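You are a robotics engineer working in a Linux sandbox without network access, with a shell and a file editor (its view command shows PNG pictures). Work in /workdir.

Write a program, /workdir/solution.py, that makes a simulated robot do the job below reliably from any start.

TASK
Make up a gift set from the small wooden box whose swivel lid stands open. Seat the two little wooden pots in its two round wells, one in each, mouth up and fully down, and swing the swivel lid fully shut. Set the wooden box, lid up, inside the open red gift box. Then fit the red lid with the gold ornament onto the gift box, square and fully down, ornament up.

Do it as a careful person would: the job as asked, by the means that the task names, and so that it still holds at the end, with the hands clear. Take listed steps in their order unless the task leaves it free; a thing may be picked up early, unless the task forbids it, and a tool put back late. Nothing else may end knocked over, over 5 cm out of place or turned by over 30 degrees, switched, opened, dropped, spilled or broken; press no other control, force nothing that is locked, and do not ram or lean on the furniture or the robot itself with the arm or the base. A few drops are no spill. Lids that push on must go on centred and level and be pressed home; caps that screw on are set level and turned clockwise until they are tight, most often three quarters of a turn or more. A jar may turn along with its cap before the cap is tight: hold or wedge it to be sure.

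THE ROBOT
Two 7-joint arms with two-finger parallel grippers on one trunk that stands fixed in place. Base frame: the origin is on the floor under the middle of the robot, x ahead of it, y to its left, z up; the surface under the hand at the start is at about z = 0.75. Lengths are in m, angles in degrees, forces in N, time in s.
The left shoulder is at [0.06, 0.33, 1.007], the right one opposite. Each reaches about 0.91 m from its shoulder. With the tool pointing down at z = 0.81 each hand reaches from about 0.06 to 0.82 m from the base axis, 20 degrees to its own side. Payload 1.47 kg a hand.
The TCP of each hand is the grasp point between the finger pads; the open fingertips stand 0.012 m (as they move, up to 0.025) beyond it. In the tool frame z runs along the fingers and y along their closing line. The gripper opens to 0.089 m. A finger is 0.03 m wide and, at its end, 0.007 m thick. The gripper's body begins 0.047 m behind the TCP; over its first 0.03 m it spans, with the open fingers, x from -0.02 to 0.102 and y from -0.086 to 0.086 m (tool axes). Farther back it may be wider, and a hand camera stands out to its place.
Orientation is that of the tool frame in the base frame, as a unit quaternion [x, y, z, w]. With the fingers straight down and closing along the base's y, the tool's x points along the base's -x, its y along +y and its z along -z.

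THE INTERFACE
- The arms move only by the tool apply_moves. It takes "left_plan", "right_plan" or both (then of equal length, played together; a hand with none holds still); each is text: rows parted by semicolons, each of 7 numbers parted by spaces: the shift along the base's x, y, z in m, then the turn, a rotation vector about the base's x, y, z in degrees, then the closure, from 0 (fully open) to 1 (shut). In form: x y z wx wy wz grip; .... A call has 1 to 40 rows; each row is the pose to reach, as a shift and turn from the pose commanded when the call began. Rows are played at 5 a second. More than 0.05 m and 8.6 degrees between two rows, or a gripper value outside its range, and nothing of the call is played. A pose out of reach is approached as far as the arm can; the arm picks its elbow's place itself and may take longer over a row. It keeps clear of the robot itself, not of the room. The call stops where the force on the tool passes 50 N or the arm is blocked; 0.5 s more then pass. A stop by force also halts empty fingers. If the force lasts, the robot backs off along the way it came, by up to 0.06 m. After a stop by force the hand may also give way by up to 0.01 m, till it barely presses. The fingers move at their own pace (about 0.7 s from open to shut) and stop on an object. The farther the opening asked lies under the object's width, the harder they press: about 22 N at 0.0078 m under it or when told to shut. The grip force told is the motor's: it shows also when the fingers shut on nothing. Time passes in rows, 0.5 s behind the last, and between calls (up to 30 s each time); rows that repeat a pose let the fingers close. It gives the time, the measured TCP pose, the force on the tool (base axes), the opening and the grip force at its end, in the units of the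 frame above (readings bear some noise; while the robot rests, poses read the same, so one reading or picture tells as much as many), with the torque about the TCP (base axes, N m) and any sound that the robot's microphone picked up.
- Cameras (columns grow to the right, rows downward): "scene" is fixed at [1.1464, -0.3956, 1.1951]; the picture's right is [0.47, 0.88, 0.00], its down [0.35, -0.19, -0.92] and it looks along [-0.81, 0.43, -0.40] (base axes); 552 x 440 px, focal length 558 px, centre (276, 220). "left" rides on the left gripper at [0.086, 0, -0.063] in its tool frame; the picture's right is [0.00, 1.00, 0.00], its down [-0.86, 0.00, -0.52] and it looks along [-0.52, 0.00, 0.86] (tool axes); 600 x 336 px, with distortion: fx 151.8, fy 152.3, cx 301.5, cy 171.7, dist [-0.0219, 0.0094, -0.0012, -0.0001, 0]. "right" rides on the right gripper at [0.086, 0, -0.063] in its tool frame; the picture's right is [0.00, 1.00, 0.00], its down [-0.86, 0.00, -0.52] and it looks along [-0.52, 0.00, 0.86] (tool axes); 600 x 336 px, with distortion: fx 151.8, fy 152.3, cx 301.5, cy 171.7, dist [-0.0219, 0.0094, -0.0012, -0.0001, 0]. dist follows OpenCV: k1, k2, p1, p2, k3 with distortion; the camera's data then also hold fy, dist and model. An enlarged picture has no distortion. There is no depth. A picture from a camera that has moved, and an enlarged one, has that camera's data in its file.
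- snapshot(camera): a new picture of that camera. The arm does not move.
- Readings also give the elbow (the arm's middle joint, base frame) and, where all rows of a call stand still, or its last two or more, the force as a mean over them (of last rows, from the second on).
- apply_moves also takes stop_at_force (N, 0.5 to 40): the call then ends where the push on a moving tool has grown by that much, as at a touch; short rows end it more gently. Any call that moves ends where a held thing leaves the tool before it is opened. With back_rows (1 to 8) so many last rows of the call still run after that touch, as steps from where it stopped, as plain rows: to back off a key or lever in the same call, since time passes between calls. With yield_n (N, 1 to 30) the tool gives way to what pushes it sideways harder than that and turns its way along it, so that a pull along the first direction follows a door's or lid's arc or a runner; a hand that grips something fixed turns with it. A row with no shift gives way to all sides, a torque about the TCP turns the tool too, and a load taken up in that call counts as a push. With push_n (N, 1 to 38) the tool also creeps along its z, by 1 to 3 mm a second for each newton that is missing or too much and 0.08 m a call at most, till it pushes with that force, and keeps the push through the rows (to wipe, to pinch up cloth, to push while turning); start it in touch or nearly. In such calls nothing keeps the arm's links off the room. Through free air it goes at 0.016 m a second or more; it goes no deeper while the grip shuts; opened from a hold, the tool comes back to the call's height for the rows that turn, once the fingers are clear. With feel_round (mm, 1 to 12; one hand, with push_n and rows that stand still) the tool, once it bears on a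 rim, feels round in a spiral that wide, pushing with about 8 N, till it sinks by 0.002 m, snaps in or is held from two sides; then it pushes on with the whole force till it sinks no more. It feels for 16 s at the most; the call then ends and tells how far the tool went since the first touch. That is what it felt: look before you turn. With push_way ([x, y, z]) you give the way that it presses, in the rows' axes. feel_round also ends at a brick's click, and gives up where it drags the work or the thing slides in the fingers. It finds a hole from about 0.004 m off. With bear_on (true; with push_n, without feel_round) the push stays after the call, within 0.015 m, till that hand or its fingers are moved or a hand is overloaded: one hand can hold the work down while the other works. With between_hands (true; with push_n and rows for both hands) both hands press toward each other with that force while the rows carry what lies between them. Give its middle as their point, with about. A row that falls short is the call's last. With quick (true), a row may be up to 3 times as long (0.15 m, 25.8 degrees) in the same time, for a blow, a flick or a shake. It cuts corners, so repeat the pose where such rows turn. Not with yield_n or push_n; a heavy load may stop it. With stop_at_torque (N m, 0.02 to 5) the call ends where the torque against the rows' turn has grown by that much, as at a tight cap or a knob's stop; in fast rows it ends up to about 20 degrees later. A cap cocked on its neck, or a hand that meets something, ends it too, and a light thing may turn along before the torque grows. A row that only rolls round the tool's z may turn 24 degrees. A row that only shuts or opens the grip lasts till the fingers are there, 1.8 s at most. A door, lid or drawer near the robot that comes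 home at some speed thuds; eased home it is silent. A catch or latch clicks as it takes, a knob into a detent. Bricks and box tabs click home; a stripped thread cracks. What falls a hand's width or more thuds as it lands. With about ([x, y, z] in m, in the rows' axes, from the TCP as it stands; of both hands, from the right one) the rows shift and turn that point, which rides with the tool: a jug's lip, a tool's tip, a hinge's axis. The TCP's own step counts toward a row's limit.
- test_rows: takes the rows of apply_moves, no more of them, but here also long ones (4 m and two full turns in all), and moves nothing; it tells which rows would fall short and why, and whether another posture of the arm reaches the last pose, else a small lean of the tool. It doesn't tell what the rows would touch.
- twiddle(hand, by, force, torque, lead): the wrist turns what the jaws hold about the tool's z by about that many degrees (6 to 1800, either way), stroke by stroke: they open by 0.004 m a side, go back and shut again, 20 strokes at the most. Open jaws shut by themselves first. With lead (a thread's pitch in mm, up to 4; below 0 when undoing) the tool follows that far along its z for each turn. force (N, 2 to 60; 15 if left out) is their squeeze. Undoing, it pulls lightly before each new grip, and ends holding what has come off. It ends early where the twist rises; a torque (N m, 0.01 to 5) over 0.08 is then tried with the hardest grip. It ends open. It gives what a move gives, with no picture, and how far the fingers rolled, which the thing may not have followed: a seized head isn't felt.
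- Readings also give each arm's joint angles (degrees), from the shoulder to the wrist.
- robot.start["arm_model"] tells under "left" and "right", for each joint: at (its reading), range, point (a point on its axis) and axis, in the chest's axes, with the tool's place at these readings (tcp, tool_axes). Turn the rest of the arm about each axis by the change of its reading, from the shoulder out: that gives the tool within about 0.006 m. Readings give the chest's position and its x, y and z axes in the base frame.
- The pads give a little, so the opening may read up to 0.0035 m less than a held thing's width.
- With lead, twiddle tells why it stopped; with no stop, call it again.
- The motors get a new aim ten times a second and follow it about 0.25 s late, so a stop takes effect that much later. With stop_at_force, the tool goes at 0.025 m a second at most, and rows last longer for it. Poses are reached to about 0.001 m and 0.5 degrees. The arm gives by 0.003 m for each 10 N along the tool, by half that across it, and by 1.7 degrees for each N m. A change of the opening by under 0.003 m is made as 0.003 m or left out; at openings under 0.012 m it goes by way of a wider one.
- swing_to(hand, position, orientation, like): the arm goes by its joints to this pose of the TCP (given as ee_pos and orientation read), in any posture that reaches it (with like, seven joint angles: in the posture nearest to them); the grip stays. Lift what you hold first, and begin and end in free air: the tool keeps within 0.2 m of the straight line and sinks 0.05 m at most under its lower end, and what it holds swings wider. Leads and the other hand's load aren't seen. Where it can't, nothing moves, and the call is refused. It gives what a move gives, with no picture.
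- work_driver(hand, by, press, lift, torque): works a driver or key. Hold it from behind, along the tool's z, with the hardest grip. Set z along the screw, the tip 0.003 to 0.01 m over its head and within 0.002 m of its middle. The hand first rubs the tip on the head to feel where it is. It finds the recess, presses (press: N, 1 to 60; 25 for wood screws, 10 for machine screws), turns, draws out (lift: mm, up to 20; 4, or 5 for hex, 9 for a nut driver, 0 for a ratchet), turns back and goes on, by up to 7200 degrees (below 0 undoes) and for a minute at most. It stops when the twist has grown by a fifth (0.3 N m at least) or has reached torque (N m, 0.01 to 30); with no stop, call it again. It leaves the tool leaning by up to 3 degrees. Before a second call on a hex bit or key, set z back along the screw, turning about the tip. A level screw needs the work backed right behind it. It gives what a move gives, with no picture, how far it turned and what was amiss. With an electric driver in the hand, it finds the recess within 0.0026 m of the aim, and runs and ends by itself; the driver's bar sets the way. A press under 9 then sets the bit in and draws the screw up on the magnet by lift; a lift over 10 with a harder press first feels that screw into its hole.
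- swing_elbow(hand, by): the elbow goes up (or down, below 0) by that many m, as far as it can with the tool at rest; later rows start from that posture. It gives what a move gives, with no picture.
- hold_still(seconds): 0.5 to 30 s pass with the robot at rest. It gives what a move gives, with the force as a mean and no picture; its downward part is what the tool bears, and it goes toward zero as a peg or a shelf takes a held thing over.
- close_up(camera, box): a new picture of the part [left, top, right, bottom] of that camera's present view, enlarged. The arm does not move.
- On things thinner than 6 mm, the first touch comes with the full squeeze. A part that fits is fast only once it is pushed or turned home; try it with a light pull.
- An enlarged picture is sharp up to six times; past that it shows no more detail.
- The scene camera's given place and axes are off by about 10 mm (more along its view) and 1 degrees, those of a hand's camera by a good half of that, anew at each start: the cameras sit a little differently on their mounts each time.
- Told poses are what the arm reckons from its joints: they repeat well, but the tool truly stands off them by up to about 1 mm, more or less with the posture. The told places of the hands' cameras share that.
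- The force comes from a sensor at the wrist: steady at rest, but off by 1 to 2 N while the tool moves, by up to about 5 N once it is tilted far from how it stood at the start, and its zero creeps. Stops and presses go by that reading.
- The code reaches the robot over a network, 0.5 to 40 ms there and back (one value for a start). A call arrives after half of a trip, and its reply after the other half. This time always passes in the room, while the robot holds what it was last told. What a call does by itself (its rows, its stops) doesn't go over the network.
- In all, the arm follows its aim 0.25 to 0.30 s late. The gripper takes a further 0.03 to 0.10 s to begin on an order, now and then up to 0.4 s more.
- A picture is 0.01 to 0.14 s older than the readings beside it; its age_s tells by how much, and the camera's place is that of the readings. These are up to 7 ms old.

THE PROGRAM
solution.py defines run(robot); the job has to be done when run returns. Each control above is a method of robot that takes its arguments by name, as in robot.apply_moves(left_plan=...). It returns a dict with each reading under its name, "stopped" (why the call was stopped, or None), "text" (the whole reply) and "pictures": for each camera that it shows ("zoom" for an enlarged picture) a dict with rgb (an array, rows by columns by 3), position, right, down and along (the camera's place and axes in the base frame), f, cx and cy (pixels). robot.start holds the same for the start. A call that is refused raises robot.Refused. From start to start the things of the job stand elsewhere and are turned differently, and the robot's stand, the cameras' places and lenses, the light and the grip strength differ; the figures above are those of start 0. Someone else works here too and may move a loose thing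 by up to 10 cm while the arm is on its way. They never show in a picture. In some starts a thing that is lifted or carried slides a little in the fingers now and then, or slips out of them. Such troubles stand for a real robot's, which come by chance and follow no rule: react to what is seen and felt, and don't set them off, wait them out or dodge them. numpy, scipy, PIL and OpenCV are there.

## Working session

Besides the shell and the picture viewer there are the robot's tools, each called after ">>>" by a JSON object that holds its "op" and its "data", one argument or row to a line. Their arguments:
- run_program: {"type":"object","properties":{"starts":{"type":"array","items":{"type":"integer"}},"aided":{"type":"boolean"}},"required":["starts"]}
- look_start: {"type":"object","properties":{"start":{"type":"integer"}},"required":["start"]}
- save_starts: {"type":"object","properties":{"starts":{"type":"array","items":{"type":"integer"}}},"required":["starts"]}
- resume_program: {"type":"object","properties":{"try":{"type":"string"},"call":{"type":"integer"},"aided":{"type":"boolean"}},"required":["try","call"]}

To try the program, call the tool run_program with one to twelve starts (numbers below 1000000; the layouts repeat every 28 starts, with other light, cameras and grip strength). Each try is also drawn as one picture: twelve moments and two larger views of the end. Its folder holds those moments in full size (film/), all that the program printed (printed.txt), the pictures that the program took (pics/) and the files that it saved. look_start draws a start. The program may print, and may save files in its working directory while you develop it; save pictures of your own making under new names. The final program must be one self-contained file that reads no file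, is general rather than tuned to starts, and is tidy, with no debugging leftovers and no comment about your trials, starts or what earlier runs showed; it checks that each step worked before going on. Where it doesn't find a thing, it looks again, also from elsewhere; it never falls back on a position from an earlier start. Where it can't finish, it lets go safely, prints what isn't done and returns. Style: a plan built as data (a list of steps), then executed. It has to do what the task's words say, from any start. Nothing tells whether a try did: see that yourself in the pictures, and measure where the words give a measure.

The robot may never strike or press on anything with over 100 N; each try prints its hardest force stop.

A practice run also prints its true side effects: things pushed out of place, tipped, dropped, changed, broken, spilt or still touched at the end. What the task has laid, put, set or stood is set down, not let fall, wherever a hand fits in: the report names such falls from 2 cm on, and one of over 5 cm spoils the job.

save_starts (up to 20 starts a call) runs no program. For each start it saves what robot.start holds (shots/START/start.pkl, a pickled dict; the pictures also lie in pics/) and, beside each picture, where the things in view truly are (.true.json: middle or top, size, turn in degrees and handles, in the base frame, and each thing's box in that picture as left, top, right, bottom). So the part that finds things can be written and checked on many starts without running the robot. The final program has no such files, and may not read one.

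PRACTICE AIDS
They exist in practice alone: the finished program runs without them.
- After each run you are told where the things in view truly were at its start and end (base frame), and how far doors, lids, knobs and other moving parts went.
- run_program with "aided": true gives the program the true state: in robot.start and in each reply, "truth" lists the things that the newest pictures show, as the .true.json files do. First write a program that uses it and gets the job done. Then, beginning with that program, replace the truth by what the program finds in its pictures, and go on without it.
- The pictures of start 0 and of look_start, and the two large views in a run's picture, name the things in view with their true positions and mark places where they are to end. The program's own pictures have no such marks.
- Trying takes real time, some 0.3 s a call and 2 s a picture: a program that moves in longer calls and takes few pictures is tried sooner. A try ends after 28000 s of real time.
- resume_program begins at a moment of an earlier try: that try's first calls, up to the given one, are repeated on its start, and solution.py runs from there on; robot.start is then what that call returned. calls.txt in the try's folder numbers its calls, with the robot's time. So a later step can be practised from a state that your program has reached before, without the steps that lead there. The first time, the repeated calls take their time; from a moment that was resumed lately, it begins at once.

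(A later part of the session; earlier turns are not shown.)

```bash
cd /workdir; cat dev/p6*.py
```

```text
# ------------------------------------------------------------------ handling
def approach(bench, arm, plan, look, opening=None, height=CRUISE):
    """Hovers over the start of a way, looking and planning anew until its thing stays put."""
    way = plan()
    for _ in range(4):
        if not way:
            raise Trouble("the hand has no room there")
        bench.travel(arm, above(way.place, arm.carry_height() if arm.load else height), way.yaw, opening)
        look()
        way = plan()
        if way and distance(way.place, arm.aim) < 0.012 and abs(wrap(way.yaw - arm.yaw)) < 16:
            return way
    raise Trouble("the thing does not stay put")


def descend(arm, way):
    if distance(way.place, arm.aim) > 0.002 or abs(wrap(way.yaw - arm.yaw)) > 2:
        arm.move(above(way.place, arm.aim[2]), downward(way.yaw))
    if arm.feel(way.place, downward(way.yaw)) and arm.position[2] > way.place[2] + 0.002:
        raise Trouble("the fingers met something on their way down")


def stand_load(arm, position, axes):
    """Lowers what is held from above a pose until it stands, and lets go."""
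    arm.move(above(position, arm.aim[2]), axes)
    if not arm.feel(position + UP * 0.008):
        arm.feel(position - UP * 0.006, step=0.0015, force=3)
    if arm.position[2] > position[2] + 0.014:
        raise Trouble(f"the {arm.load.name} met something on its way down")
    arm.release()
    arm.rise(CRUISE)


def pick_pot(bench, arm, near_wrist):
    def plan():
        return way_to_pot(arm, bench.pots[0], bench.obstacles(bench.pots[0]), near_wrist)

    if not plan():
        bench.pots.reverse()
    way = approach(bench, arm, plan, lambda: bench.look_at_pot(arm, bench.pots[0]), POT_OPENING)
    descend(arm, way)
    arm.grip(NAMES[Pot], 2 * POT_RADIUS, Pot.blocks(bench.pots[0]))
    bench.pots.pop(0)
    arm.rise(arm.carry_height())


def look_at_case(bench, arm):
    bench.case = bench.look(arm, Case, bench.case)


def pick_case(bench, arm, near_wrist=None):
    way = approach(bench, arm,
                   lambda: way_to_case(arm, bench.case, bench.obstacles(bench.case), near_wrist),
                   lambda: look_at_case(bench, arm), CASE_OPENING)
    descend(arm, way)
    arm.grip(NAMES[Case], CASE[1], Case.blocks(bench.case))
    arm.rise(arm.carry_height())


def sight_pot_and_well(bench, arm):
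    """Measures, in one picture, the wooden box and how the pot sits in the fingers."""
    view = arm.close_up(Case.blocks(bench.case)[:1] + arm.held(), 0.008)
    guesses = [np.array([*(arm.held()[0].centre + arm.axes @ (x, 0, z)), 0, 0])
               for x, z in product((0, -0.005, 0.005), (0, 0.004))]
    pot = max((fit([view], WholePot, guess, [0, 1, 2], 0.003) for guess in guesses), key=merit)
    if pot.share < 0.55:
        raise Trouble("the pot does not sit level between the fingers")
    arm.hold(NAMES[Pot], 2 * POT_RADIUS, Pot.blocks(pot.pose))
    found = fit_case(view, bench.case, 0.005, bench.screens(arm, bench.case), free=(0, 1, 3))
    if found:
        bench.case = found.pose
    else:
        arm.rise(COVER_CRUISE)
        look_at_case(bench, arm)


def put_aside(bench, arm):
    """Stands whatever the hand holds on a free place of the table."""
    held = arm.held()[0]
    level = [*held.centre[:2], TABLE, yaw_of(held.axes)]
    if arm.load.name == NAMES[Pot]:
        shape, pose = Pot, Pot.standing(held.centre, TABLE, level[3])
    elif arm.load.name == NAMES[Case]:
        shape, pose = Case, np.array([*level, bench.case[4]])
        bench.case = pose
    else:
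        shape, pose = Cover, np.array([*level, 0, 0]) + np.eye(6)[2] * COVER[2]
        bench.cover = pose
    for spot in free_places(bench, shape, pose):
        position, axes = arm.pose_for(shape.blocks(spot)[0])
        if best_way(arm, [([(position, yaw_of(axes))], 0)], arm.load.width + 0.010, bench.obstacles(pose)):
            bench.travel(arm, above(position, arm.carry_height()), yaw_of(axes))
            return stand_load(arm, position, axes)
    raise Trouble(f"there is no free place for the {arm.load.name}")


# --------------------------------------------------------------------- steps
def calibrate(bench, arm):
    """Finds how the camera sits on the hand from views of the gift box from several sides."""
    if bench.gift is None:
        for views in bench.overviews(arm):
            bench.gift = best_of(views, lambda view: search_red(view, Gift, WORK_AREA))
            if bench.gift is not None:
                break
        else:
            raise Trouble("the gift box is nowhere to be seen")
        bench.front, bench.back = table_limits(views)
    arm.rise(HIGH)
    arm.set_opening(OPENING)
    views = []
    for dx, dy, height, wrist in ((-0.03, 0.07, 0.19, 200), (-0.07, 0.0, 0.17, 145),
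                                  (0.0, 0.05, 0.20, 85), (0.02, -0.04, 0.18, 60),
                                  (-0.03, 0.0, 0.15, 25)):
        arm.swing(above(bench.gift[:2] + (dx, dy * arm.side), TABLE + height), wrist)
        views.append(arm.close_up(Gift.blocks(bench.gift), 0.03))
    found = max((fit(views, Gift, bench.gift + (0, 0, 0, quarter, 0, 0), [0, 1, 3], 0.024,
                     calibrate=True) for quarter in (0, 90)), key=merit)
    if found.share < 0.8:
        bench.gift = None
        raise Trouble("the views of the gift box do not agree")
    bench.gift, arm.mount, arm.calibrated = found.pose, found.mount, True


def find_wooden_things(bench, arm):
    """Looks over the table for the boxes and the pots that are still loose."""
    for views in bench.overviews(arm):
        bench.front, bench.back = table_limits(views)
        bench.case, bench.pots = None, []
        bench.gift, bench.cover = (best_of(views, lambda view: search_red(view, shape, WORK_AREA))
                                   for shape in (Gift, Cover))
        if bench.gift is None:
            continue
        area = np.array([[bench.front - 0.09, -0.70], [bench.back + 0.03, 0.35]])
        bench.case = best_of(views, lambda view: search_case(view, area, bench.screens(arm)))
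        if bench.case is None:
            continue
        finds = [(merit(found) / np.linalg.norm(found.pose[:3] - view.eye), found.pose)
                 for view in views for found in search_pots(view, area, bench.screens(arm))]
        for _, pot in sorted(finds, key=lambda pair: -pair[0]):
            if (len(bench.pots) + len(bench.seated) < 2 and bench.front < pot[0] < bench.back
                    and all(distance(pot, other) > 1.5 * POT_RADIUS for other in bench.pots)):
                bench.pots.append(pot)
        if len(bench.pots) + len(bench.seated) < 2:
            inspect_wells(bench, arm)
        if len(bench.pots) + len(bench.seated) >= 2:
            return
    raise Trouble("the gift box, the wooden box or a pot is nowhere to be seen")


def inspect_wells(bench, arm):
    def plan():
        options = [([(above(bench.case, CRUISE), yaw)], 0) for yaw in range(0, 360, 15)]
        return best_way(arm, options, CASE_OPENING, bench.obstacles())

    approach(bench, arm, plan, lambda: look_at_case(bench, arm), CASE_OPENING)
    note_seated(bench, arm)


def note_seated(bench, arm):
    view = arm.close_up(Case.blocks(bench.case)[:1], 0.012)
    bench.case = bench.look(arm, Case, bench.case, view)
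    bench.seated = {index for index in (0, 1) if is_seated(view, bench.case, index)}


def make_room(bench, arm):
    """Stands the wooden box elsewhere if it or its lid is too close to something."""
    if is_workable(bench, arm, bench.case, LEAST_ROOM):
        return
    pick_case(bench, arm, near_wrist=180)
    for spot in free_places(bench, Case, bench.case, (0, -30, 30, -60, 60)):
        position, axes = arm.pose_for(Case.blocks(spot)[0])
        option = ([(position, yaw_of(axes))], 0)
        if (best_way(arm, [option], CASE_OPENING, bench.obstacles(bench.case))
                and is_workable(bench, arm, spot, 0.006)):
            bench.travel(arm, above(position, arm.carry_height()), yaw_of(axes))
            stand_load(arm, position, axes)
            bench.case = spot
            return look_at_case(bench, arm)
    raise Trouble("there is no free place for the wooden box")


def seat_pot(bench, arm, index):
    if index in bench.seated:
        return
    if not bench.pots:
        raise Trouble("no loose pot is known")
    make_room(bench, arm)

    def plan():
        return way_to_well(arm, bench.case, index, bench.obstacles(bench.case))

    way = plan()
    pick_pot(bench, arm, arm.wrist(way.place, way.yaw) if way else None)
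    way = approach(bench, arm, plan, lambda: sight_pot_and_well(bench, arm))
    axes = downward(way.yaw)

    def over_well(gap):
        return above(Case.well(bench.case, index) - axes @ arm.load.blocks[0].centre,
                     way.place[2] + gap)

    for _ in range(3):
        if arm.feel(over_well(0.008), axes):
            raise Trouble("the pot met something above its well")
        sight_pot_and_well(bench, arm)
        if distance(over_well(0), arm.aim) > 0.012:
            raise Trouble("the wooden box has been moved")
        if distance(over_well(0), arm.aim) < 0.002:
            break
    arm.feel(over_well(0), axes, step=0.002, force=3)
    if arm.position[2] > over_well(0.003)[2]:
        raise Trouble("the pot does not enter its well")
    arm.release(0.007)
    press_pot(bench, arm, index)


def press_pot(bench, arm, index):
    """Levels a pot in its well with the shut fingertips, feels its depth and looks at it."""
    well = Case.well(bench.case, index) + UP * fingertip(0)
    seated = well[2] - CASE[2] + WELL_FLOOR + POT_HEIGHT
    arm.rise(well[2] + 0.016)
    arm.opening = 0.0
    arm.move(above(well, arm.aim[2]))
    arm.feel(above(well, seated - 0.004), step=0.002, force=5)
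    down = arm.position[2] < seated + 0.002
    arm.rise(CRUISE)
    arm.set_opening(CASE_OPENING)
    note_seated(bench, arm)
    if not down or index not in bench.seated:
        bench.seated.discard(index)
        raise Trouble("the pot does not stand mouth up on the floor of its well")


def shut_case(bench, arm):
    for _ in range(4):
        if abs(bench.case[4]) < 1.5:
            return
        make_room(bench, arm)
        way = approach(bench, arm, lambda: way_to_shut(arm, bench.case, bench.obstacles(bench.case)),
                       lambda: look_at_case(bench, arm), CASE_OPENING)
        descend(arm, way)
        arm.pinch("swivel lid", SWIVEL[1])
        # The box would turn along with its lid if it were not pressed onto the table.
        arm.play([(place, downward(yaw)) for place, yaw in way.stations[:1] * 3 + way.stations], push_n=5)
        arm.set_opening(CASE_OPENING)
        arm.rise(CRUISE)
        arm.set_opening(OPENING)
        bench.case = np.array([*bench.case[:4], 0])
        look_at_case(bench, arm)
    raise Trouble("the swivel lid does not stay shut")


def way_over(bench, arm, pose):
    """A hover over a box, lined up with it if that can be."""
    options = [([(above(pose, CRUISE), pose[3] + twist)], abs(wrap(twist, 180)) / 100)
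               for twist in range(0, 360, 15)]
    return best_way(arm, options, OPENING, bench.obstacles())


def way_into_gift(bench, arm):
    """Where the held wooden box goes: square in the gift box, as near its middle as can be."""
    gift, walls, options = Gift.blocks(bench.gift)[0], bench.gift_walls(), []
    ticks = np.arange(-0.024, 0.025, 0.004)
    for dx, dy, twist in product(ticks, ticks, (0, 90, 180, 270)):
        centre = above(gift.world((dx, dy, 0)), TABLE + GIFT_FLOOR + CASE[2] / 2)
        body = Block(centre, about_z(bench.gift[3] + twist), CASE / 2)
        position, axes = arm.pose_for(body)
        if clearance(body.skin(1.0), walls) > 0.006:
            options.append(([(position, yaw_of(axes))], 20 * np.hypot(dx, dy)))
    return best_way(arm, options, CASE[1] + 0.010, bench.obstacles(bench.case))


def pack_case(bench, arm):
    pick_case(bench, arm, near_wrist=140)

    def look():
        bench.gift = bench.look(arm, Gift, bench.gift)

    way = approach(bench, arm, lambda: way_into_gift(bench, arm), look)
    axes = downward(way.yaw)
    body = arm.load.blocks[0]
    centre, yaw = way.place + axes @ body.centre, yaw_of(axes @ body.axes)
    stand_load(arm, way.place, axes)
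    bench.case = np.array([*centre[:2], TABLE + GIFT_FLOOR, yaw, 0])
    arm.set_opening(OPENING)
    look_at_case(bench, arm)
    if not bench.in_gift(bench.case) or abs(bench.case[4]) > 3:
        raise Trouble("the wooden box does not stand shut in the gift box")


def find_red_things(bench, arm):
    for views in bench.overviews(arm):
        bench.gift, bench.cover = (best_of(views, lambda view: search_red(view, shape, WORK_AREA))
                                   for shape in (Gift, Cover))
        if bench.gift is not None and bench.cover is not None:
            return
    raise Trouble("the gift box or its lid is nowhere to be seen")


def pose_of(block):
    """The pose of a cuboid as the Gift and Cover shapes take it."""
    yaw = yaw_of(block.axes)
    return np.array([*block.world(UP * block.half), yaw,
                     *turn_vector(block.axes @ about_z(-yaw))[:2]])


def cover_on_gift(bench, arm):
    """The held lid's cuboid when it is home, turned the nearer way round."""
    yaw = yaw_of(arm.held()[0].axes)
    top = above(bench.gift, TABLE + GIFT[2] + COVER_SHEET)
    return Cover.blocks(np.array([*top, yaw + wrap(bench.gift[3] - yaw, 180), 0, 0]))[0]


def fit_cover(bench, arm):
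    final_yaw = 90 * arm.side + wrap(bench.gift[3] - 90 * arm.side, 90)

    def plan():
        place = above(bench.cover, bench.cover[2] + 0.002 + fingertip(KNOB_WIDTH))
        yaw = bench.cover[3] + final_yaw - bench.gift[3]
        options = [([(place, yaw + twist)], abs(wrap(twist, 180)) / 30)
                   for twist in range(0, 360, 15) if abs(wrap(twist, 180)) <= 30]
        return best_way(arm, options, KNOB_OPENING, bench.obstacles(bench.cover),
                        arm.wrist(bench.gift, final_yaw))

    def look():
        bench.cover = bench.look(arm, Cover, bench.cover)

    way = approach(bench, arm, plan, look, KNOB_OPENING, COVER_CRUISE)
    descend(arm, way)
    arm.grip(NAMES[Cover], KNOB_WIDTH, Cover.blocks(bench.cover))
    final_yaw += wrap(way.yaw + bench.gift[3] - bench.cover[3] - final_yaw, 180)
    bench.cover = None
    for attempt in range(4):
        bench.travel(arm, above(bench.gift[:2] + 0.034 * heading(final_yaw), COVER_CRUISE + 0.01), final_yaw)
        view = arm.close_up(arm.held() + Gift.blocks(bench.gift), 0.01)
        cover = fit([view], Cover, pose_of(arm.held()[0]), range(6), 0.012)
        if cover.share < 0.6:
            raise Trouble("the red lid is not to be made out in the hand")
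        arm.hold(NAMES[Cover], KNOB_WIDTH, Cover.blocks(cover.pose))
        bench.gift = bench.look(arm, Gift, bench.gift, view)
        home = cover_on_gift(bench, arm)
        if lower_cover(arm, home, hook=attempt > 0):
            break
        arm.rise(COVER_CRUISE)
    else:
        raise Trouble("the red lid does not go over the rim")
    arm.feel(arm.aim - UP * 0.008, step=0.001, force=8)
    arm.release(0.016)
    arm.rise(COVER_CRUISE)
    view = arm.close_up([home], 0.015)
    cover = fit([view], Cover, pose_of(home), range(6), 0.010)
    bench.cover = cover.pose
    if cover.share < 0.6 or cover.pose[2] > pose_of(home)[2] + 0.0025 or np.hypot(*cover.pose[4:]) > 1.5:
        raise Trouble("the red lid is not fully down")


def lower_cover(arm, home, hook):
    """Lowers the lid over the rim, if asked by hooking one corner first; tells if it is down."""
    depth = COVER[2] - COVER_SHEET
    corner = home.axes @ (*np.sign(home.local(SHOULDER[arm.name])[:2]), 0)

    def pose(lift, shift=0.0, tilt=0.0):
        axes = turn(tilt * np.cross(UP, unit(corner))) @ home.axes
        mouth = home.centre + UP * (lift - COVER[2] / 2) + shift * corner
        return arm.pose_for(Block(mouth + axes[:, 2] * COVER[2] / 2, axes, home.half))

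    if hook:
        arm.move(*pose(depth + 0.012, 0.003, 3))
        stations = [(depth + 0.0015, 0.003, 3), (depth + 0.0015, -0.003, 3),
                    (depth + 0.0015, -0.002, 3), (depth - 0.004, -0.002), (0.006, -0.002),
                    (-0.004, -0.002)]
    else:
        arm.move(*pose(depth + 0.012))
        stations = [(depth - 0.004,), (0.006,), (-0.004,)]
    for station in stations:
        if arm.feel(*pose(*station), step=0.003 if station[0] == 0.006 else 0.0012, force=3):
            break
    return arm.position[2] < pose(0.004)[0][2]


# ------------------------------------------------------------------ the plan
# resurvey is the step that looks at the table again before the action is repeated.
Step = namedtuple("Step", "title hand action arguments resurvey", defaults=((), None))
ATTEMPTS = 5
PLAN = [
    Step("calibrate the right camera", "right", calibrate),
    Step("find the wooden box and the pots", "right", find_wooden_things),
    Step("seat a pot in the well by the pin", "right", seat_pot, (0,), find_wooden_things),
    Step("seat a pot in the other well", "right", seat_pot, (1,), find_wooden_things),
    Step("swing the swivel lid shut", "right", shut_case, (), find_wooden_things),
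    Step("set the wooden box in the gift box", "right", pack_case, (), find_wooden_things),
    Step("calibrate the left camera", "left", calibrate),
    Step("find the red lid", "left", find_red_things),
    Step("fit the red lid on the gift box", "left", fit_cover, (), find_red_things),
]


def carry_out(bench, step):
    """Does a step, after any trouble with a fresh look at the table; tells if it worked."""
    for attempt in range(ATTEMPTS):
        try:
            arm = bench.take_arm(step.hand)
            if arm.load:
                put_aside(bench, arm)
            if attempt and step.resurvey:
                step.resurvey(bench, arm)
            step.action(bench, arm, *step.arguments)
            return True
        except (Trouble, bench.robot.Refused) as trouble:
            print(f"{step.title}: {trouble}")
    return False


def withdraw(bench):
    for arm in (bench.left, bench.right):
        try:
            if arm.load:
                put_aside(bench, arm)
            arm.park()
        except (Trouble, bench.robot.Refused) as trouble:
            print(f"withdraw the {arm.name} hand: {trouble}")


def run(robot):
    bench = Bench(robot)
    remaining = list(PLAN)
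    while remaining and carry_out(bench, remaining[0]):
        remaining.pop(0)
    withdraw(bench)
    print("Not done: " + "; ".join(step.title for step in remaining) if remaining
          else "The gift set is made up.")
```

```bash
cd /workdir; cat dev/mock.py; cat dev/p9_debug.py dev/L.py dev/build.sh dev/tr.sh dev/ed.py
```

```text
"""Kinematic stand-in for the robot: checks the program's logic and planning only."""
import sys,pickle,json,glob,io,contextlib,traceback,os
os.environ['OMP_NUM_THREADS']='1'; os.environ['OPENBLAS_NUM_THREADS']='1'
sys.path.insert(0,'/workdir/dev')
import gift as G
from gift import *
cv2.setNumThreads(1)
def layout(n):
    T={}
    for k in (n%28,n%28+28):
        for f in glob.glob(f'/workdir/shots/{k}/**/*.true.json',recursive=True):
            d=json.load(open(f)); d=d if isinstance(d,list) else d.get('things',d)
            for t in d:
                if 'centre' in t and t['centre'][0]<.8 and t['centre'][2]<.79: T[t['name'],tuple(t['centre'])]=t
    g=lambda nm:[t for (a,_),t in T.items() if a==nm]
    c,gi,co=g('filled wooden box')[0],g('red gift box')[0],g('red gift box lid')[0]
    return (np.array([*c['centre'][:2],.75,c['yaw'],120.]),np.array([*gi['centre'][:2],.79,90.,0,0]),
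            np.array([*co['centre'][:2],.75+COVER[2],co['yaw'],0,0]),[Pot.standing(t['centre'],.75) for t in g('wooden pot')][:2])
class Mock:
    class Refused(Exception): pass
    def __init__(s,n,events=(),verbose=False):
        s.rng=np.random.default_rng(n); s.start=pickle.load(open(f'/workdir/shots/{n%28}/start.pkl','rb'))
        s.case,s.gift,s.cover,s.pots=layout(n); s.front=s.gift[0]-.2; s.back=s.gift[0]+.16
        s.H={}; s.notes=[]; s.events=dict(events); s.n=0; s.v=verbose
        for h in SIDE:
            p=np.array(s.start[h+'_ee_pos']); R=Rotation.from_quat(s.start[h+'_orientation']).as_matrix(); c=s.start['pictures'][h]; c['dist']=[0]*5
            s.H[h]=dict(p=p,R=R,w=OPENING,held=None,cp=R.T@(c['position']-p),cR=R.T@np.stack([c[k] for k in('right','down','along')],1),m=s.rng.normal(0,1,6)*([.003]*3+[.3]*3),run=0)
    def note(s,t):
        if not s.notes or s.notes[-1].split(' ',1)[1]!=t: s.notes.append(f'{s.n} {t}'); s.v and print('  #',s.notes[-1],'>'.join(f.name for f in traceback.extract_stack() if f.filename.endswith('gift.py')))
    def walls(s):
        b=Bench.__new__(Bench); b.gift=s.gift; return b.gift_walls()
    def knob(s):
        b=Cover.blocks(s.cover)[0]; return Block(b.world([0,0,b.half[2]+.008]),b.axes,np.array([.0085,.0085,.008]))
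    def things(s):
        return {'case':Case.blocks(s.case),'gift':s.walls(),'cover':Cover.blocks(s.cover)+[s.knob()],0:Pot.blocks(s.pots[0]),1:Pot.blocks(s.pots[1]),
                'stock':[Block(np.array([s.back+.1,0,.75]),np.eye(3),np.array([.1,.45,.135]))]}
    def pose(s,k): return s.pots[k] if k in(0,1) else getattr(s,k)
    def inside(s,k): return [i for i in(0,1) if k in('case','gift') and Case.blocks(s.case)[0].gap(s.pots[i][:3])<0 and (k=='case' or s.case[2]>.752)]+(['case'] if k=='gift' and abs(s.case[2]-.754)<1e-4 else [])
    def shift(s,k,d,dy=0,c=None):
        c=s.pose(k)[:3].copy() if c is None else c
        for j in [k]+s.inside(k):
            p=s.pose(j); p[:3]=c+about_z(dy)@(p[:3]-c)+d; p[3]+=dy
    def support(s,k):
        p=s.pose(k); g=Gift.blocks(s.gift)[0]; z=.754 if g.gap(above(p,.77))<0 else .75
        if k=='cover':
            if distance(p,s.gift)>.16: return .75
            return .794-COVER[2] if distance(p,s.gift)<.003 and abs(wrap(p[3]-s.gift[3],180))<1.2 else .79
        if k in(0,1):
            b,l=Case.blocks(s.case)
            if p[2]>l.centre[2] and l.gap(above(p,l.centre[2]))<0: return s.case[2]+.0327
            if b.gap(above(p,b.centre[2]))<0: return s.case[2]+(.0025 if min(distance(p,Case.well(s.case,i)) for i in(0,1))<.004 else .026)
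        return z
    def bottom(s,k):
        p=s.pose(k)
        if k in(0,1): t=np.radians(p[4]); return p[2]-(.0089*abs(np.sin(t))+np.hypot(.0077*np.sin(t),.0085*np.cos(t)))
        return p[2]-(COVER[2] if k=='cover' else 0)
    def settle(s,k):
        if k in(0,1): s.pots[k][4]=0 if s.pots[k][4]<70 else 90 if s.pots[k][4]<110 else 180
        d=s.support(k)-s.bottom(k); s.shift(k,UP*d); return -d
    def displace(s,k,r):
        for _ in range(200):
            d=np.array([*heading(s.rng.uniform(0,360))*s.rng.uniform(.3,1)*r,0]); dy=s.rng.uniform(-20,20); s.shift(k,d,dy); T=s.things()
            if s.pose(k)[0]>s.front+(.02 if k in(0,1) else .05) and clearance(skin(T[k]),[b for j in T if j!=k and j not in s.inside(k) for b in T[j]]+(Gift.blocks(s.gift) if k!='gift' else []))>.002 and not (k=='gift' and any(s.support(j)==.754 and s.bottom(j)<.752 for j in(0,1,'case'))): return
            s.shift(k,-d,-dy)
    def reply(s,stopped=None):
        r={'stopped':stopped,'text':'','clock':s.n}
        for h,H in s.H.items():
            w=H['p']-SHOULDER[h]; j=(SIDE[h]*(yaw_of(H['R'])-np.degrees(np.arctan2(w[1],w[0]))))%360-180
            r.update({h+'_ee_pos':H['p'].tolist(),h+'_orientation':Rotation.from_matrix(H['R']).as_quat(),h+'_width':H['w'],h+'_joint angles':[0]*6+[j],h+'_force':[0,0,0]})
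        return r
    def step(s,h,p,R,guard):
        H=s.H[h]; k=H['held']; dR=R@H['R'].T; dy=wrap(yaw_of(R)-yaw_of(H['R'])); old=H['p']; d=p-old
        wr=p-R[:,2]*.15; 
        if np.hypot(max(distance(wr,SHOULDER[h])-.076,0),wr[2]+.097-1.007)>.655: s.note('out of reach'); return 'short'
        if k=='lid': s.case[4]=max(s.case[4]+dy,0)
        elif k in(0,1):
            q=s.pots[k]; a=dR@Pot.axes(q)[:,2]; q[:3]=p+dR@(q[:3]-old); q[3:]=np.degrees([np.arctan2(a[1],a[0]),np.arccos(np.clip(a[2],-1,1))])
        elif k is not None: q=s.pose(k); s.shift(k,p+dR@(q[:3]-old)-q[:3],dy)
        H['p'],H['R']=p,R
        if abs(s.reply()[h+'_joint angles'][6])>176: s.note('WRIST LIMIT')
        for j in list(s.events):
            if j[0]=='move' and j[1]!=k and distance(p,s.pose(j[1]))<.05 and p[2]<s.events[j]: del s.events[j]; s.displace(j[1],.1); s.note(f'moved {j[1]}')
            if j[0]=='slip' and j[1]==k:
                H['run']+=np.linalg.norm(d)
                if H['run']>s.events[j][0]:
                    e=s.events.pop(j); H['held']=None; H['w']-=.01
                    if k in(0,1): s.pots[k][3:]=s.rng.uniform(0,360),e[1]
                    if len(e)>2: q=s.pose(k); s.shift(k,np.array([*e[2](s)[:2],q[2]])-q[:3]); s.settle(k)
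                    else: s.shift(k,UP*(.75-s.bottom(k))); s.displace(k,.08)
                    s.note(f'slipped {k}'); return 'left'
        if k not in(None,'lid') and s.bottom(k)<s.support(k)-2e-4 and d[2]<1e-5:
            if not guard or s.bottom(k)<s.support(k)-.003: s.note(f'LOAD {k} RAMMED')
            if guard: return 'force'
        if p[2]<.93:
            pts=p+hand_skin(round(H['w'],3))@R.T
            if pts[:,2].min()<.75:
                s.note('TABLE'); 
                if guard and d[2]<0: return 'force'
            for j,bl in s.things().items():
                if j==k or (k=='lid' and j in('case',0,1)): continue
                q=pts
                if j=='case': q=pts[np.min([np.linalg.norm(pts[:,:2]-Case.well(s.case,i)[:2],axis=1) for i in(0,1)],0)>.019]
                if clearance(q,bl)<-2e-4:
                    if j in(0,1) and s.pots[j][4]==90 and abs(d[2])<1e-4:
                        s.pots[j][4]=0 if d[:2]@heading(s.pots[j][3])<0 else 180
                        if j not in s.inside('case'): s.pots[j][:2]+=unit(d[:2])*.017
                        s.settle(j); s.note('toppled'); continue
                    if not(j in s.inside('case') and H['w']<.01): s.note(f'HIT {j}')
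                    if guard and d[2]<1e-5: return 'force'
                if k not in(None,'lid') and abs(d[2])<.3*np.linalg.norm(d) and j not in s.inside(k) and (k,j)!=('cover','gift') and (k,j) not in((0,'case'),(1,'case')) and not(k=='cover' and j in s.inside('gift')) and clearance(skin(s.things()[k],.02),bl)<-5e-4: s.note(f'LOAD HIT {j}')
    def fingers(s,h,w):
        H=s.H[h]; k=H['held']
        if k is not None:
            if w>H['w']:
                H['held']=None; H['w']=w
                if k!='lid' and s.settle(k)>.024: s.note(f'DROPPED {k}')
            return
        if w<H['w']:
            b,l=Case.blocks(s.case); kn=s.knob()
            for k,c,wd,ln,top in [(i,s.pots[i][:3],.033,.015,0) for i in(0,1) if i not in s.inside('case')]+[('case',b.centre,.048,.05,.013),('lid',l.centre,.048,.05,.003),('cover',kn.centre,.024,.012,.006)]:
                q=(c-H['p'])@H['R']
                if abs(q[0])<ln and abs(q[1])<H['w']/2-wd/2+.001 and -.02<q[2]<fingertip(wd)+top and w<wd<H['w']:
                    H['held'],H['w'],H['run']=k,wd,0
                    if k!='lid': s.shift(k,-H['R'][:,1]*q[1])
                    return
        H['w']=w
    def apply_moves(s,left_plan=None,right_plan=None,stop_at_force=None,**kw):
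        s.n+=1; h='left' if left_plan else 'right'; H=s.H[h]; p0,R0=H['p'],H['R']; rows=np.array([r.split() for r in (left_plan or right_plan).split(';')],float)
        assert len(rows)<=40 and rows[:,6].min()>=0 and rows[:,6].max()<=1,'bad rows'
        for r in rows:
            p,R=p0+r[:3],turn(r[3:6])@R0; a,A=H['p'],H['R']; tv=turn_vector(R@A.T)
            assert np.linalg.norm(p-a)<.05 and np.linalg.norm(tv)<8.6,'row too long'
            s.fingers(h,(1-r[6])*OPENING); m=int(np.linalg.norm(p-a)/(.001 if stop_at_force else .01))+1
            for t in np.arange(1,m+1)/m:
                why=s.step(h,a+t*(p-a),turn(t*tv)@A,stop_at_force)
                if why: return s.reply(None if why=='short' else why)
        return s.reply()
    def test_rows(s,**kw): return {'text':'all rows are reached'}
    def hold_still(s,seconds): s.n+=1; return s.reply()
    def swing_to(s,hand,position,orientation,like):
        s.n+=1; H=s.H[hand]
        if H['held'] is not None: s.note('SWING WITH LOAD')
        H['p'],H['R']=np.array(position),Rotation.from_quat(orientation).as_matrix(); return s.reply()
    def render(s,h,f,fy,cx,cy,W,Ht):
        s.n+=1; H=s.H[h]; pos=H['p']+H['R']@H['cp']; A=H['R']@H['cR']; e=pos+A@H['m'][:3]; B=A@turn(H['m'][3:])
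        u,v=np.meshgrid(np.arange(W)+.5,np.arange(Ht)+.5); D=unit(np.stack([(u-cx)/f,(v-cy)/fy,u*0+1],-1).reshape(-1,3)@B.T)
        t=np.where(D[:,2]<-.01,(.75-e[2])/np.minimum(D[:,2],-.01),9); x=e[0]+t*D[:,0]
        C=np.tile(np.array([105.,95,80]),(len(D),1)); C[x<s.front+.008]=(200,170,110); C[(x<s.front)|(t>2)]=(80,82,95)
        def near(c,r): q=c-e; return np.flatnonzero((q@q-(D@q)**2<r*r))
        def box(b,col,hole=False):
            i=near(b.centre,np.linalg.norm(b.half)); o=b.local(e); d=D[i]@b.axes+1e-12; a,c=(-b.half-o)/d,(b.half-o)/d; lo=np.minimum(a,c); en=lo.max(1)
            ok=(en<np.maximum(a,c).min(1))&(en>0)&(en<t[i]); i,en,top=i[ok],en[ok],lo[ok].argmax(1)==2
            t[i]=en; C[i]=np.array(col)*np.where(top,1,.8)[:,None]
            for w in(0,1) if hole else ():
                c=Case.well(s.case,w)[:2]; j=i[top&(np.linalg.norm(e[:2]+en[:,None]*D[i,:2]-c,axis=1)<.019)]; C[j]=(95,75,45)
                d=D[j,:2]; q=e[:2]-c; aa=(d*d).sum(1); bb=d@q; t[j]=(-bb+np.sqrt(np.abs(bb*bb-aa*(q@q-.019**2))))/aa
        T=s.things(); box(T['case'][0],(200,170,125),True); box(T['case'][1],(210,180,135)); box(T['stock'][0],(10,110,170))
        for b in T['gift']+T['cover'][:1]: box(b,(150,15,30))
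        box(T['cover'][1],(190,160,60)); box(Block(above(s.gift,.752),about_z(s.gift[3]),np.array([.08,.076,.002])),(230,215,170))
        for b in hand_blocks(H['p'],H['R'],H['w'])[:4]: box(b,(25,25,25))
        for p in s.pots:
            i=near(p[:3],.018); ax=Pot.axes(p); o=(e-p[:3])@ax; d=D[i]@ax; k=np.full(len(i),np.linalg.norm(o)-.018)
            for _ in range(30):
                q=o+k[:,None]*d; r=np.hypot(q[:,0],q[:,1]); sd=np.hypot(np.maximum(r-.0089,0),q[:,2]*.0077/.0085)-.0077; k+=sd
            ok=(sd<1e-4)&(k<t[i]); t[i[ok]]=k[ok]; C[i[ok]]=np.where(((r<POT_MOUTH)&(q[:,2]>0))[ok,None],(110,90,50),(220,195,135))
        im=cv2.GaussianBlur(C.reshape(Ht,W,3).astype(np.uint8),(0,0),.7); s.last=im
        return dict(rgb=im,position=pos,right=A[:,0],down=A[:,1],along=A[:,2],f=f,fy=fy,cx=cx,cy=cy)
    def snapshot(s,camera):
        c=s.start['pictures'][camera]; return {'pictures':{camera:s.render(camera,c['f'],c['fy'],c['cx'],c['cy'],600,336)}}
    def close_up(s,camera,box):
        c=s.start['pictures'][camera]; k=min(600/(box[2]-box[0]),336/(box[3]-box[1]))
        return {'pictures':{'zoom':s.render(camera,c['f']*k,c['fy']*k,(c['cx']-box[0])*k,(c['cy']-box[1])*k,int((box[2]-box[0])*k),int((box[3]-box[1])*k))}}
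    def ok(s):
        return (len(s.inside('case'))==2 and all(p[4]==0 for p in s.pots) and s.case[4]<2 and abs(s.case[2]-.754)<1e-3 and s.cover[2]<.795 and distance(s.cover,s.gift)<.004)
def events(n,kind):
    r=np.random.default_rng(n+999); K=[0,1,'case','gift','cover']; E={}
    for k in kind.split('+'):
        if k=='move': E['move',K[r.integers(5)]]=r.choice([.9,.86,.835])
        if k.startswith('move:'): E['move',k[5:] if k[5:] in K else int(k[5:])]=r.choice([.89,.86,.835])
        if k=='slip': E['slip',[0,1,'case','cover'][r.integers(4)]]=(r.uniform(.04,.15),0)
        if k in('side','flip'): E['slip',int(r.integers(2))]=(r.uniform(.04,.1),90 if k=='side' else 180)
        if k.startswith('ingift'): d=r.uniform(-.058,.058,2); E['slip',0]=(.06,int(k[6:] or 0),lambda s:s.gift[:2]+d)
        if k.startswith('onlid'): E['slip',0]=(.06,int(k[5:] or 0),lambda s:Case.blocks(s.case)[1].centre)
        if k=='inwell': E['slip',0]=(.06,90,lambda s:max((Case.well(s.case,i) for i in(0,1)),key=lambda w:distance(w,s.pots[1])))
        if k=='caseingift': E['slip','case']=(.2,0,lambda s:s.gift)
        if k=='coveronrim': E['slip','cover']=(.1,0,lambda s:s.gift+.01)
    return E
def one(a,verbose=False):
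    n,kind=a
    try: m=Mock(n,events(n,kind),verbose)
    except IndexError: return f'{n} (no layout)'
    if len(m.pots)<2: return f'{n} (no layout)'
    o=io.StringIO()
    try:
        with contextlib.redirect_stdout(sys.stdout if verbose else o): G.run(m)
    except Exception: o.write('CRASH '+' '.join(traceback.format_exc().split('\n')[-7:]))
    msg=[l.split(': ')[-1] if not l.startswith(('CRASH','Not')) else l[:40 if l[0]=='N' else 900] for l in o.getvalue().split('\n') if l and not l.startswith('The gift')]
    bad=[x for x in m.notes if x.split()[1].isupper() or 'reach' in x]
    if verbose: cv2.imwrite('/workdir/dev/m.png',m.last[...,::-1]); print(np.round(m.case,3),np.round(m.gift,3),np.round(m.cover,3),np.round(m.pots,3),m.front)
    return f"{n} ok" if m.ok() and not bad and (kind!='none' or not msg) else f"\n{n} {'ok' if m.ok() else 'FAIL'} {m.notes[:6]} {list(dict.fromkeys(msg))}\n"
if __name__=='__main__':
    kind=sys.argv[1]; N=range(int(sys.argv[2]),int(sys.argv[3])) if len(sys.argv)>3 else None
    if N is None: print(one((int(sys.argv[2]),kind),True))
    else:
        from multiprocessing import Pool
        R=Pool().map(one,[(n,kind) for n in N],1); print(kind,sum(r.endswith(' ok') for r in R),'clean of',len(R),''.join(r for r in R if not r.endswith(' ok')).replace('\n\n','\n'))


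# ---- practice wrapper
import pickle, traceback, time as _time
_run = run
class _Spy:
    def __init__(s, r):
        s._r=r; s.start=r.start; s.Refused=r.Refused; s.log=[]; s.f=open('trace.txt','w'); s.n=0; s.tr={}
    def __getattr__(s, name):
        def call(**kw):
            st=[f.name for f in traceback.extract_stack()[:-1]]; st=[n for n in st[st.index('run')+2:] if n not in('carry_out','<lambda>','play','follow')]
            rep=getattr(s._r,name)(**kw); s.n+=1
            h=kw.get('hand') or kw.get('camera') or ('left' if 'left_plan' in kw else 'right')
            if rep.get('pictures'):
                a=getattr(_B[0],h); b=_B[0]
                s.log.append(dict(n=s.n,st=st,hand=h,pic=list(rep['pictures'].values())[0],truth=rep.get('truth'),pos=a.position,axes=a.axes,width=a.width,mount=a.mount,cal=a.calibrated,held=[tuple(x) for x in a.held()],gift=b.gift,cover=b.cover,case=b.case,pots=list(b.pots),front=b.front,back=b.back))
                print(s.n,name,'>'.join(st),file=s.f)
                for t in rep.get('truth') or []:
                    if t['name'] in('wooden pot','swivel lid','filled wooden box','red gift box lid','red gift box') and 'centre' in t and t['centre'][0]<0.8:
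                        k=(t['name'],tuple(t['centre']),t.get('yaw'),t.get('tilt'),t.get('now'))
                        if k not in s.tr: s.tr[k]=1; print('      T',*k,'rel',np.round((t['centre']-a.position)@a.axes*1e3,1) if a.load else '',file=s.f)
            else:
                snd=[l[:90] for l in rep['text'].split('\n') if not l.startswith(('left_','right_','chest','clock','left joints','right joints'))]
                print(s.n,rep['clock'],'>'.join(st),rep[h+'_ee_pos'],'yaw %.1f'%yaw_of(Rotation.from_quat(rep[h+'_orientation']).as_matrix()),'w',rep[h+'_width'],'j3/7',rep[h+'_joint angles'][2],rep[h+'_joint angles'][6],*snd,file=s.f)
            s.f.flush(); return rep
        return call
_B=[]
def run(robot):
    global fit
    spy=_Spy(robot); init=Bench.__init__; f0=fit
    def i2(self,r): _B.append(self); init(self,r)
    Bench.__init__=i2
    def f2(views,shape,pose,*a,**k):
        o=f0(views,shape,pose,*a,**k)
        if not any(f.name.startswith(('search','is_seated')) for f in traceback.extract_stack()) and (shape not in(Mouth,WholePot) or o.share<.8):
            print('      fit',shape.__name__,np.round(o.pose[:3],4),np.round(o.pose[3:],1),'%.2f'%o.share,o.count,'d',np.round((o.pose-pose)[:3]*1e3,1),np.round(o.mount,4) if k.get('calibrate') else '',file=spy.f)
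        return o
    fit=f2
    try: _run(spy)
    finally:
        spy.f.close(); pickle.dump(spy.log,open('log.pkl','wb')); print('cpu %.0f'%_time.process_time())
import sys,pickle; sys.path.insert(0,'/workdir/dev')
from gift import *
import gift
def load(run):
    return {e['n']:e for e in pickle.load(open(f'/workdir/runs/{run}/log.pkl','rb'))}
def view(e):
    m=0.0015 if e['cal'] else 0.006
    return View(e['pic'],e['mount'],[b.grown(m) for b in hand_blocks(e['pos'],e['axes'],e['width'])[:6]])
def draw(e,items=(),w=420):
    v=view(e); im=np.array(e['pic']['rgb'])[...,::-1].copy(); s=w/im.shape[1]
    im=cv2.resize(im,None,fx=s,fy=s,interpolation=cv2.INTER_AREA)
    for shape,pose in items:
        o=shape.outline(pose,v.eye)
        for p in v.project(o.points[(o.weight>0)&v.shows(o.points)]): cv2.circle(im,tuple(int(round(x)) for x in (p+.5)*s-.5),1,(0,255,0),-1)
    cv2.putText(im,str(e['n']),(3,14),0,.5,(0,255,255),1); return im
def mont(ims,cols,fn='/workdir/dev/m.png'):
    rows=[]
    for i in range(0,len(ims),cols):
        r=ims[i:i+cols]; h=max(x.shape[0] for x in r)
        rows.append(np.hstack([np.pad(x,((0,h-x.shape[0]),(0,0),(0,0))) for x in r]))
    w=max(r.shape[1] for r in rows)
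    cv2.imwrite(fn,np.vstack([np.pad(r,((0,0),(0,w-r.shape[1]),(0,0))) for r in rows]))
def truth(e,name): return [t for t in e['truth'] or [] if t['name']==name and 'centre' in t and t['centre'][0]<.8]
#!/bin/bash
cd /workdir; cat dev/p[1-8]_*.py > dev/gift.py; cp dev/gift.py solution.py; [ "$1" = debug ] && cat dev/p9_debug.py >> solution.py; python3 -c "exec(open('solution.py').read())"; wc -l solution.py
#!/bin/bash
# tr.sh RUN FROM TO : compact trace
awk -v a=$2 -v b=$3 '/^[0-9]/{n=$1} n>=a&&n<=b' /workdir/runs/$1/trace.txt | grep -v 'overviews>' | sed -E 's/ j3\/7 [-0-9.]+ [-0-9.]+//; s/None//g; s/>(set_opening|move|close_up)//; s/ rel $//; s/ +/ /g; s/the force on the tool changed.*/FORCE/; s/\[\] //' | cut -c1-170
def sub(f,a,b,n=1):
    f='/workdir/dev/'+F[f]; s=open(f).read(); assert a in s,(f,a); open(f,'w').write(s.replace(a,b) if n==0 else s.replace(a,b,n))
def between(f,a,b,new):
    f='/workdir/dev/'+F[f]; s=open(f).read(); i=s.index(a); j=s.index(b,i) if b else len(s); open(f,'w').write(s[:i]+new+s[j:])
F={1:'p1_head.py',2:'p2_vision.py',3:'p3_search.py',4:'p4_arm.py',5:'p5_bench.py',6:'p6_task.py',7:'p7_plan.py',9:'p9_debug.py'}
```

```bash
cd /workdir; ls runs; tail -n 90 runs/021_start5/solution.py; cat runs/021_start5/printed.txt | head -60
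```

```text
003_start0
004_start0
005_start0
006_start0
007_start0
008_start0
009_start0
010_start0
010_start1
010_start13
010_start19
010_start26
010_start4
010_start6
010_start9
011_start0
011_start1
012_start1
013_start1
014_start0
014_start1
014_start2
014_start3
014_start4
014_start5
015_start5
016_start5
017_start0
017_start2
017_start3
018_start0
018_start2
018_start3
019_start5
020_start2
021_start5


def way_to_case(arm, case, obstacles, near_wrist=None):
    """A grip across the wooden box, near its middle."""
    height = case[2] + 0.009 + fingertip(CASE[1])
    options = [([Station(above(case[:2] + along * heading(case[3]), height), case[3] + half)],
                30 * abs(along)) for along, half in product((0, -0.01, 0.01, 0.02), (0, 180))]
    lid = Case.blocks(case)[1:] if case[4] > 5 else []
    return best_way(arm, options, CASE[1] + GAPE, obstacles + lid, near_wrist)


def way_to_shut(arm, case, obstacles):
    """A grip across the swivel lid, just over the box's top, and its arc to past the stop."""
    angles = np.linspace(case[4], -5, int(abs(case[4]) / 7) + 3)
    swept = [Case.blocks(np.array([*case[:4], angle]))[1] for angle in angles]
    if clearance(skin(swept), obstacles) < LEAST_ROOM:
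        return None
    pin = above(Case.pin(case), case[2] + CASE[2] + 0.0018 + fingertip(SWIVEL[1]))
    options = [([Station(pin + about_z(yaw) @ (lever, -PIN[1], 0), yaw + half)
                 for yaw in case[3] + angles], 30 * abs(lever - 0.035))
               for lever, half in product((0.035, 0.025, 0.05), (0, 180))]
    return best_way(arm, options, SWIVEL[1] + GAPE, obstacles)


def is_workable(bench, arm, case, room):
    """Whether all that is left to do with the wooden box can be done where it stands."""
    others, fixed = bench.obstacles(bench.case), bench.obstacles(bench.case, *bench.pots)

    def ways():
        for pot in bench.pots:
            yield way_to_pot(arm, pot, fixed[:1] + Case.blocks(case))
        for index in {0, 1} - bench.seated:
            yield way_to_well(arm, case, index, others)
        yield way_to_case(arm, np.array([*case[:4], 0]), fixed)
        yield way_to_shut(arm, case, fixed)

    return all(way and way.room > room for way in ways())


def free_places(bench, shape, pose, twists=(0,)):
    """Yields poses on the table with room all round for a thing, the nearest first."""
    obstacles = bench.obstacles(pose) + Gift.blocks(bench.gift)
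    ticks = np.arange(-0.30, 0.301, 0.02)
    shifts = sorted(product(ticks, ticks, twists), key=lambda s: np.hypot(*s[:2]) + abs(s[2]) / 1500)
    for dx, dy, twist in shifts:
        spot = pose + np.array([dx, dy, 0, twist, 0, 0])[:len(pose)]
        blocks = shape.blocks(spot)
        on_table = (skin(blocks[:1], 1.0)[:, 0].min() > bench.front + 0.01
                    and -0.55 < spot[1] < max(pose[1], 0.3) + 0.001)
        if on_table and clearance(skin(blocks), obstacles) > AMPLE_ROOM:
            yield spot



import pickle
LOG=[]
def boot(robot,hand,mount,opening=None):
    st=dict(robot.hold_still(seconds=.5)); st['pictures']={h:robot.snapshot(camera=h)['pictures'][h] for h in SIDE}
    class R:
        start=st; Refused=robot.Refused
        def __getattr__(s,n): return getattr(robot,n)
    b=Bench(R()); a=getattr(b,hand); a.mount=np.array(mount); a.calibrated=True
    if opening is not None: a.opening=opening
    return b,a
def true(robot,cam,name,near):
    return min((t for t in robot.snapshot(camera=cam)['truth'] if t['name']==name and 'centre' in t),key=lambda t:distance(t['centre'],near))
MOUNT=np.array([-0.0005541541344907635, 0.005847528831620062, 0.004983959911407126, 0.5914941212683021, -0.18457628176811547, -0.5806432729121015])
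def run(robot):
    b,arm=boot(robot,'right',MOUNT,.0232); b.back=.78; b.case=np.array([.663,-.228,.75,-43,120]); b.pots=[Pot.standing((.619,-.366),.75)]
    arm.move(above((.50,-.30),.82)); arm.feel(arm.at_height(.7785)); arm.set_opening(.05); arm.rise(CRUISE)
    def views(tag,yaw,tilt):
        t=true(robot,'right','wooden pot',arm.aim); pot=Pot.standing(t['centre'],.75,yaw,tilt); print(tag,t['centre'],t['yaw'],t['tilt'],'mouth yaw',round(yaw))
        for w in (300,60,180):
            b.travel(arm,above(pot,CRUISE),arm.bearing(pot)-w,OPENING); v=arm.close_up(Pot.blocks(pot),.02)
            LOG.append(dict(n=len(LOG),pic=v.picture,mount=arm.mount,cal=True,pos=arm.position,axes=arm.axes,width=arm.width,pot=pot))
        return pot
    def upend(pot):
        way=way_to_upend(arm,pot,b.obstacles()); b.travel(arm,above(way[0].place,CRUISE),way[0].yaw,.047)
        arm.move(way[0].place+UP*.05,way[0].axes); print(arm.feel(way[0].place),arm.joints); arm.pinch('pot',.0332)
        for s in way[1:-1]: arm.move(s.place,s.axes,.01)
        print(arm.feel(way[-1].place-UP*.003,step=.002,force=3),np.round(arm.position-way[-1].place,4),arm.width,arm.joints)
        arm.set_opening(.036); arm.set_opening(.043); arm.rise(CRUISE); arm.move(arm.aim,downward(way[0].yaw)); return way[0].yaw
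    def topple(pot):
        way=way_to_topple(arm,pot,b.obstacles()); b.travel(arm,above(way[0].place,CRUISE),way[0].yaw,0.); 
        print([arm.feel(s.place) for s in way]); arm.rise(CRUISE); arm.set_opening(OPENING)
    try:
        pot=views('up',0,0); y=upend(pot); pot=views('side',y+180,90)
        topple(pot+(0,0,0,180,0)); pot=views('down',0,180)
        y=upend(pot); pot=views('side',y,90); topple(pot); views('up',0,0)
    finally: pickle.dump(LOG,open('log.pkl','wb'))
up [0.5, -0.3, 0.758] 114.0 0 mouth yaw 0
False [-3.9, 42.0, 7.2, 160.2, 0.2, -79.7, -5.3]
True [-0.0002 -0.0003 -0.0003] 0.0324 [16.4, 39.2, -15.3, 94.6, 8.5, 79.8, -6.4]
side [0.5, -0.299, 0.766] 93.0 90 mouth yaw 364
[False, False]
down [0.528, -0.297, 0.759] 78.0 180 mouth yaw 0
False [23.4, 14.4, -11.6, 149.4, -152.5, 42.0, 173.8]
Traceback (most recent call last):
  File "solution.py", line 1081, in run
    y=upend(pot); pot=views('side',y,90); topple(pot); views('up',0,0)
  File "solution.py", line 1072, in upend
    for s in way[1:-1]: arm.move(s.place,s.axes,.01)
                        ~~~~~~~~^^^^^^^^^^^^^^^^^^^^
  File "solution.py", line 683, in move
    self.follow(self.line(position, axes, step))
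    ~~~~~~~~~~~^^^^^^^^^^^^^^^^^^^^^^^^^^^^^^^^^
  File "solution.py", line 679, in follow
    if not self.play(poses):
           ~~~~~~~~~^^^^^^^
  File "solution.py", line 661, in play
    raise Trouble(f"the {self.name} hand fell short of its aim")
<run_path>.Trouble: the right hand fell short of its aim
```

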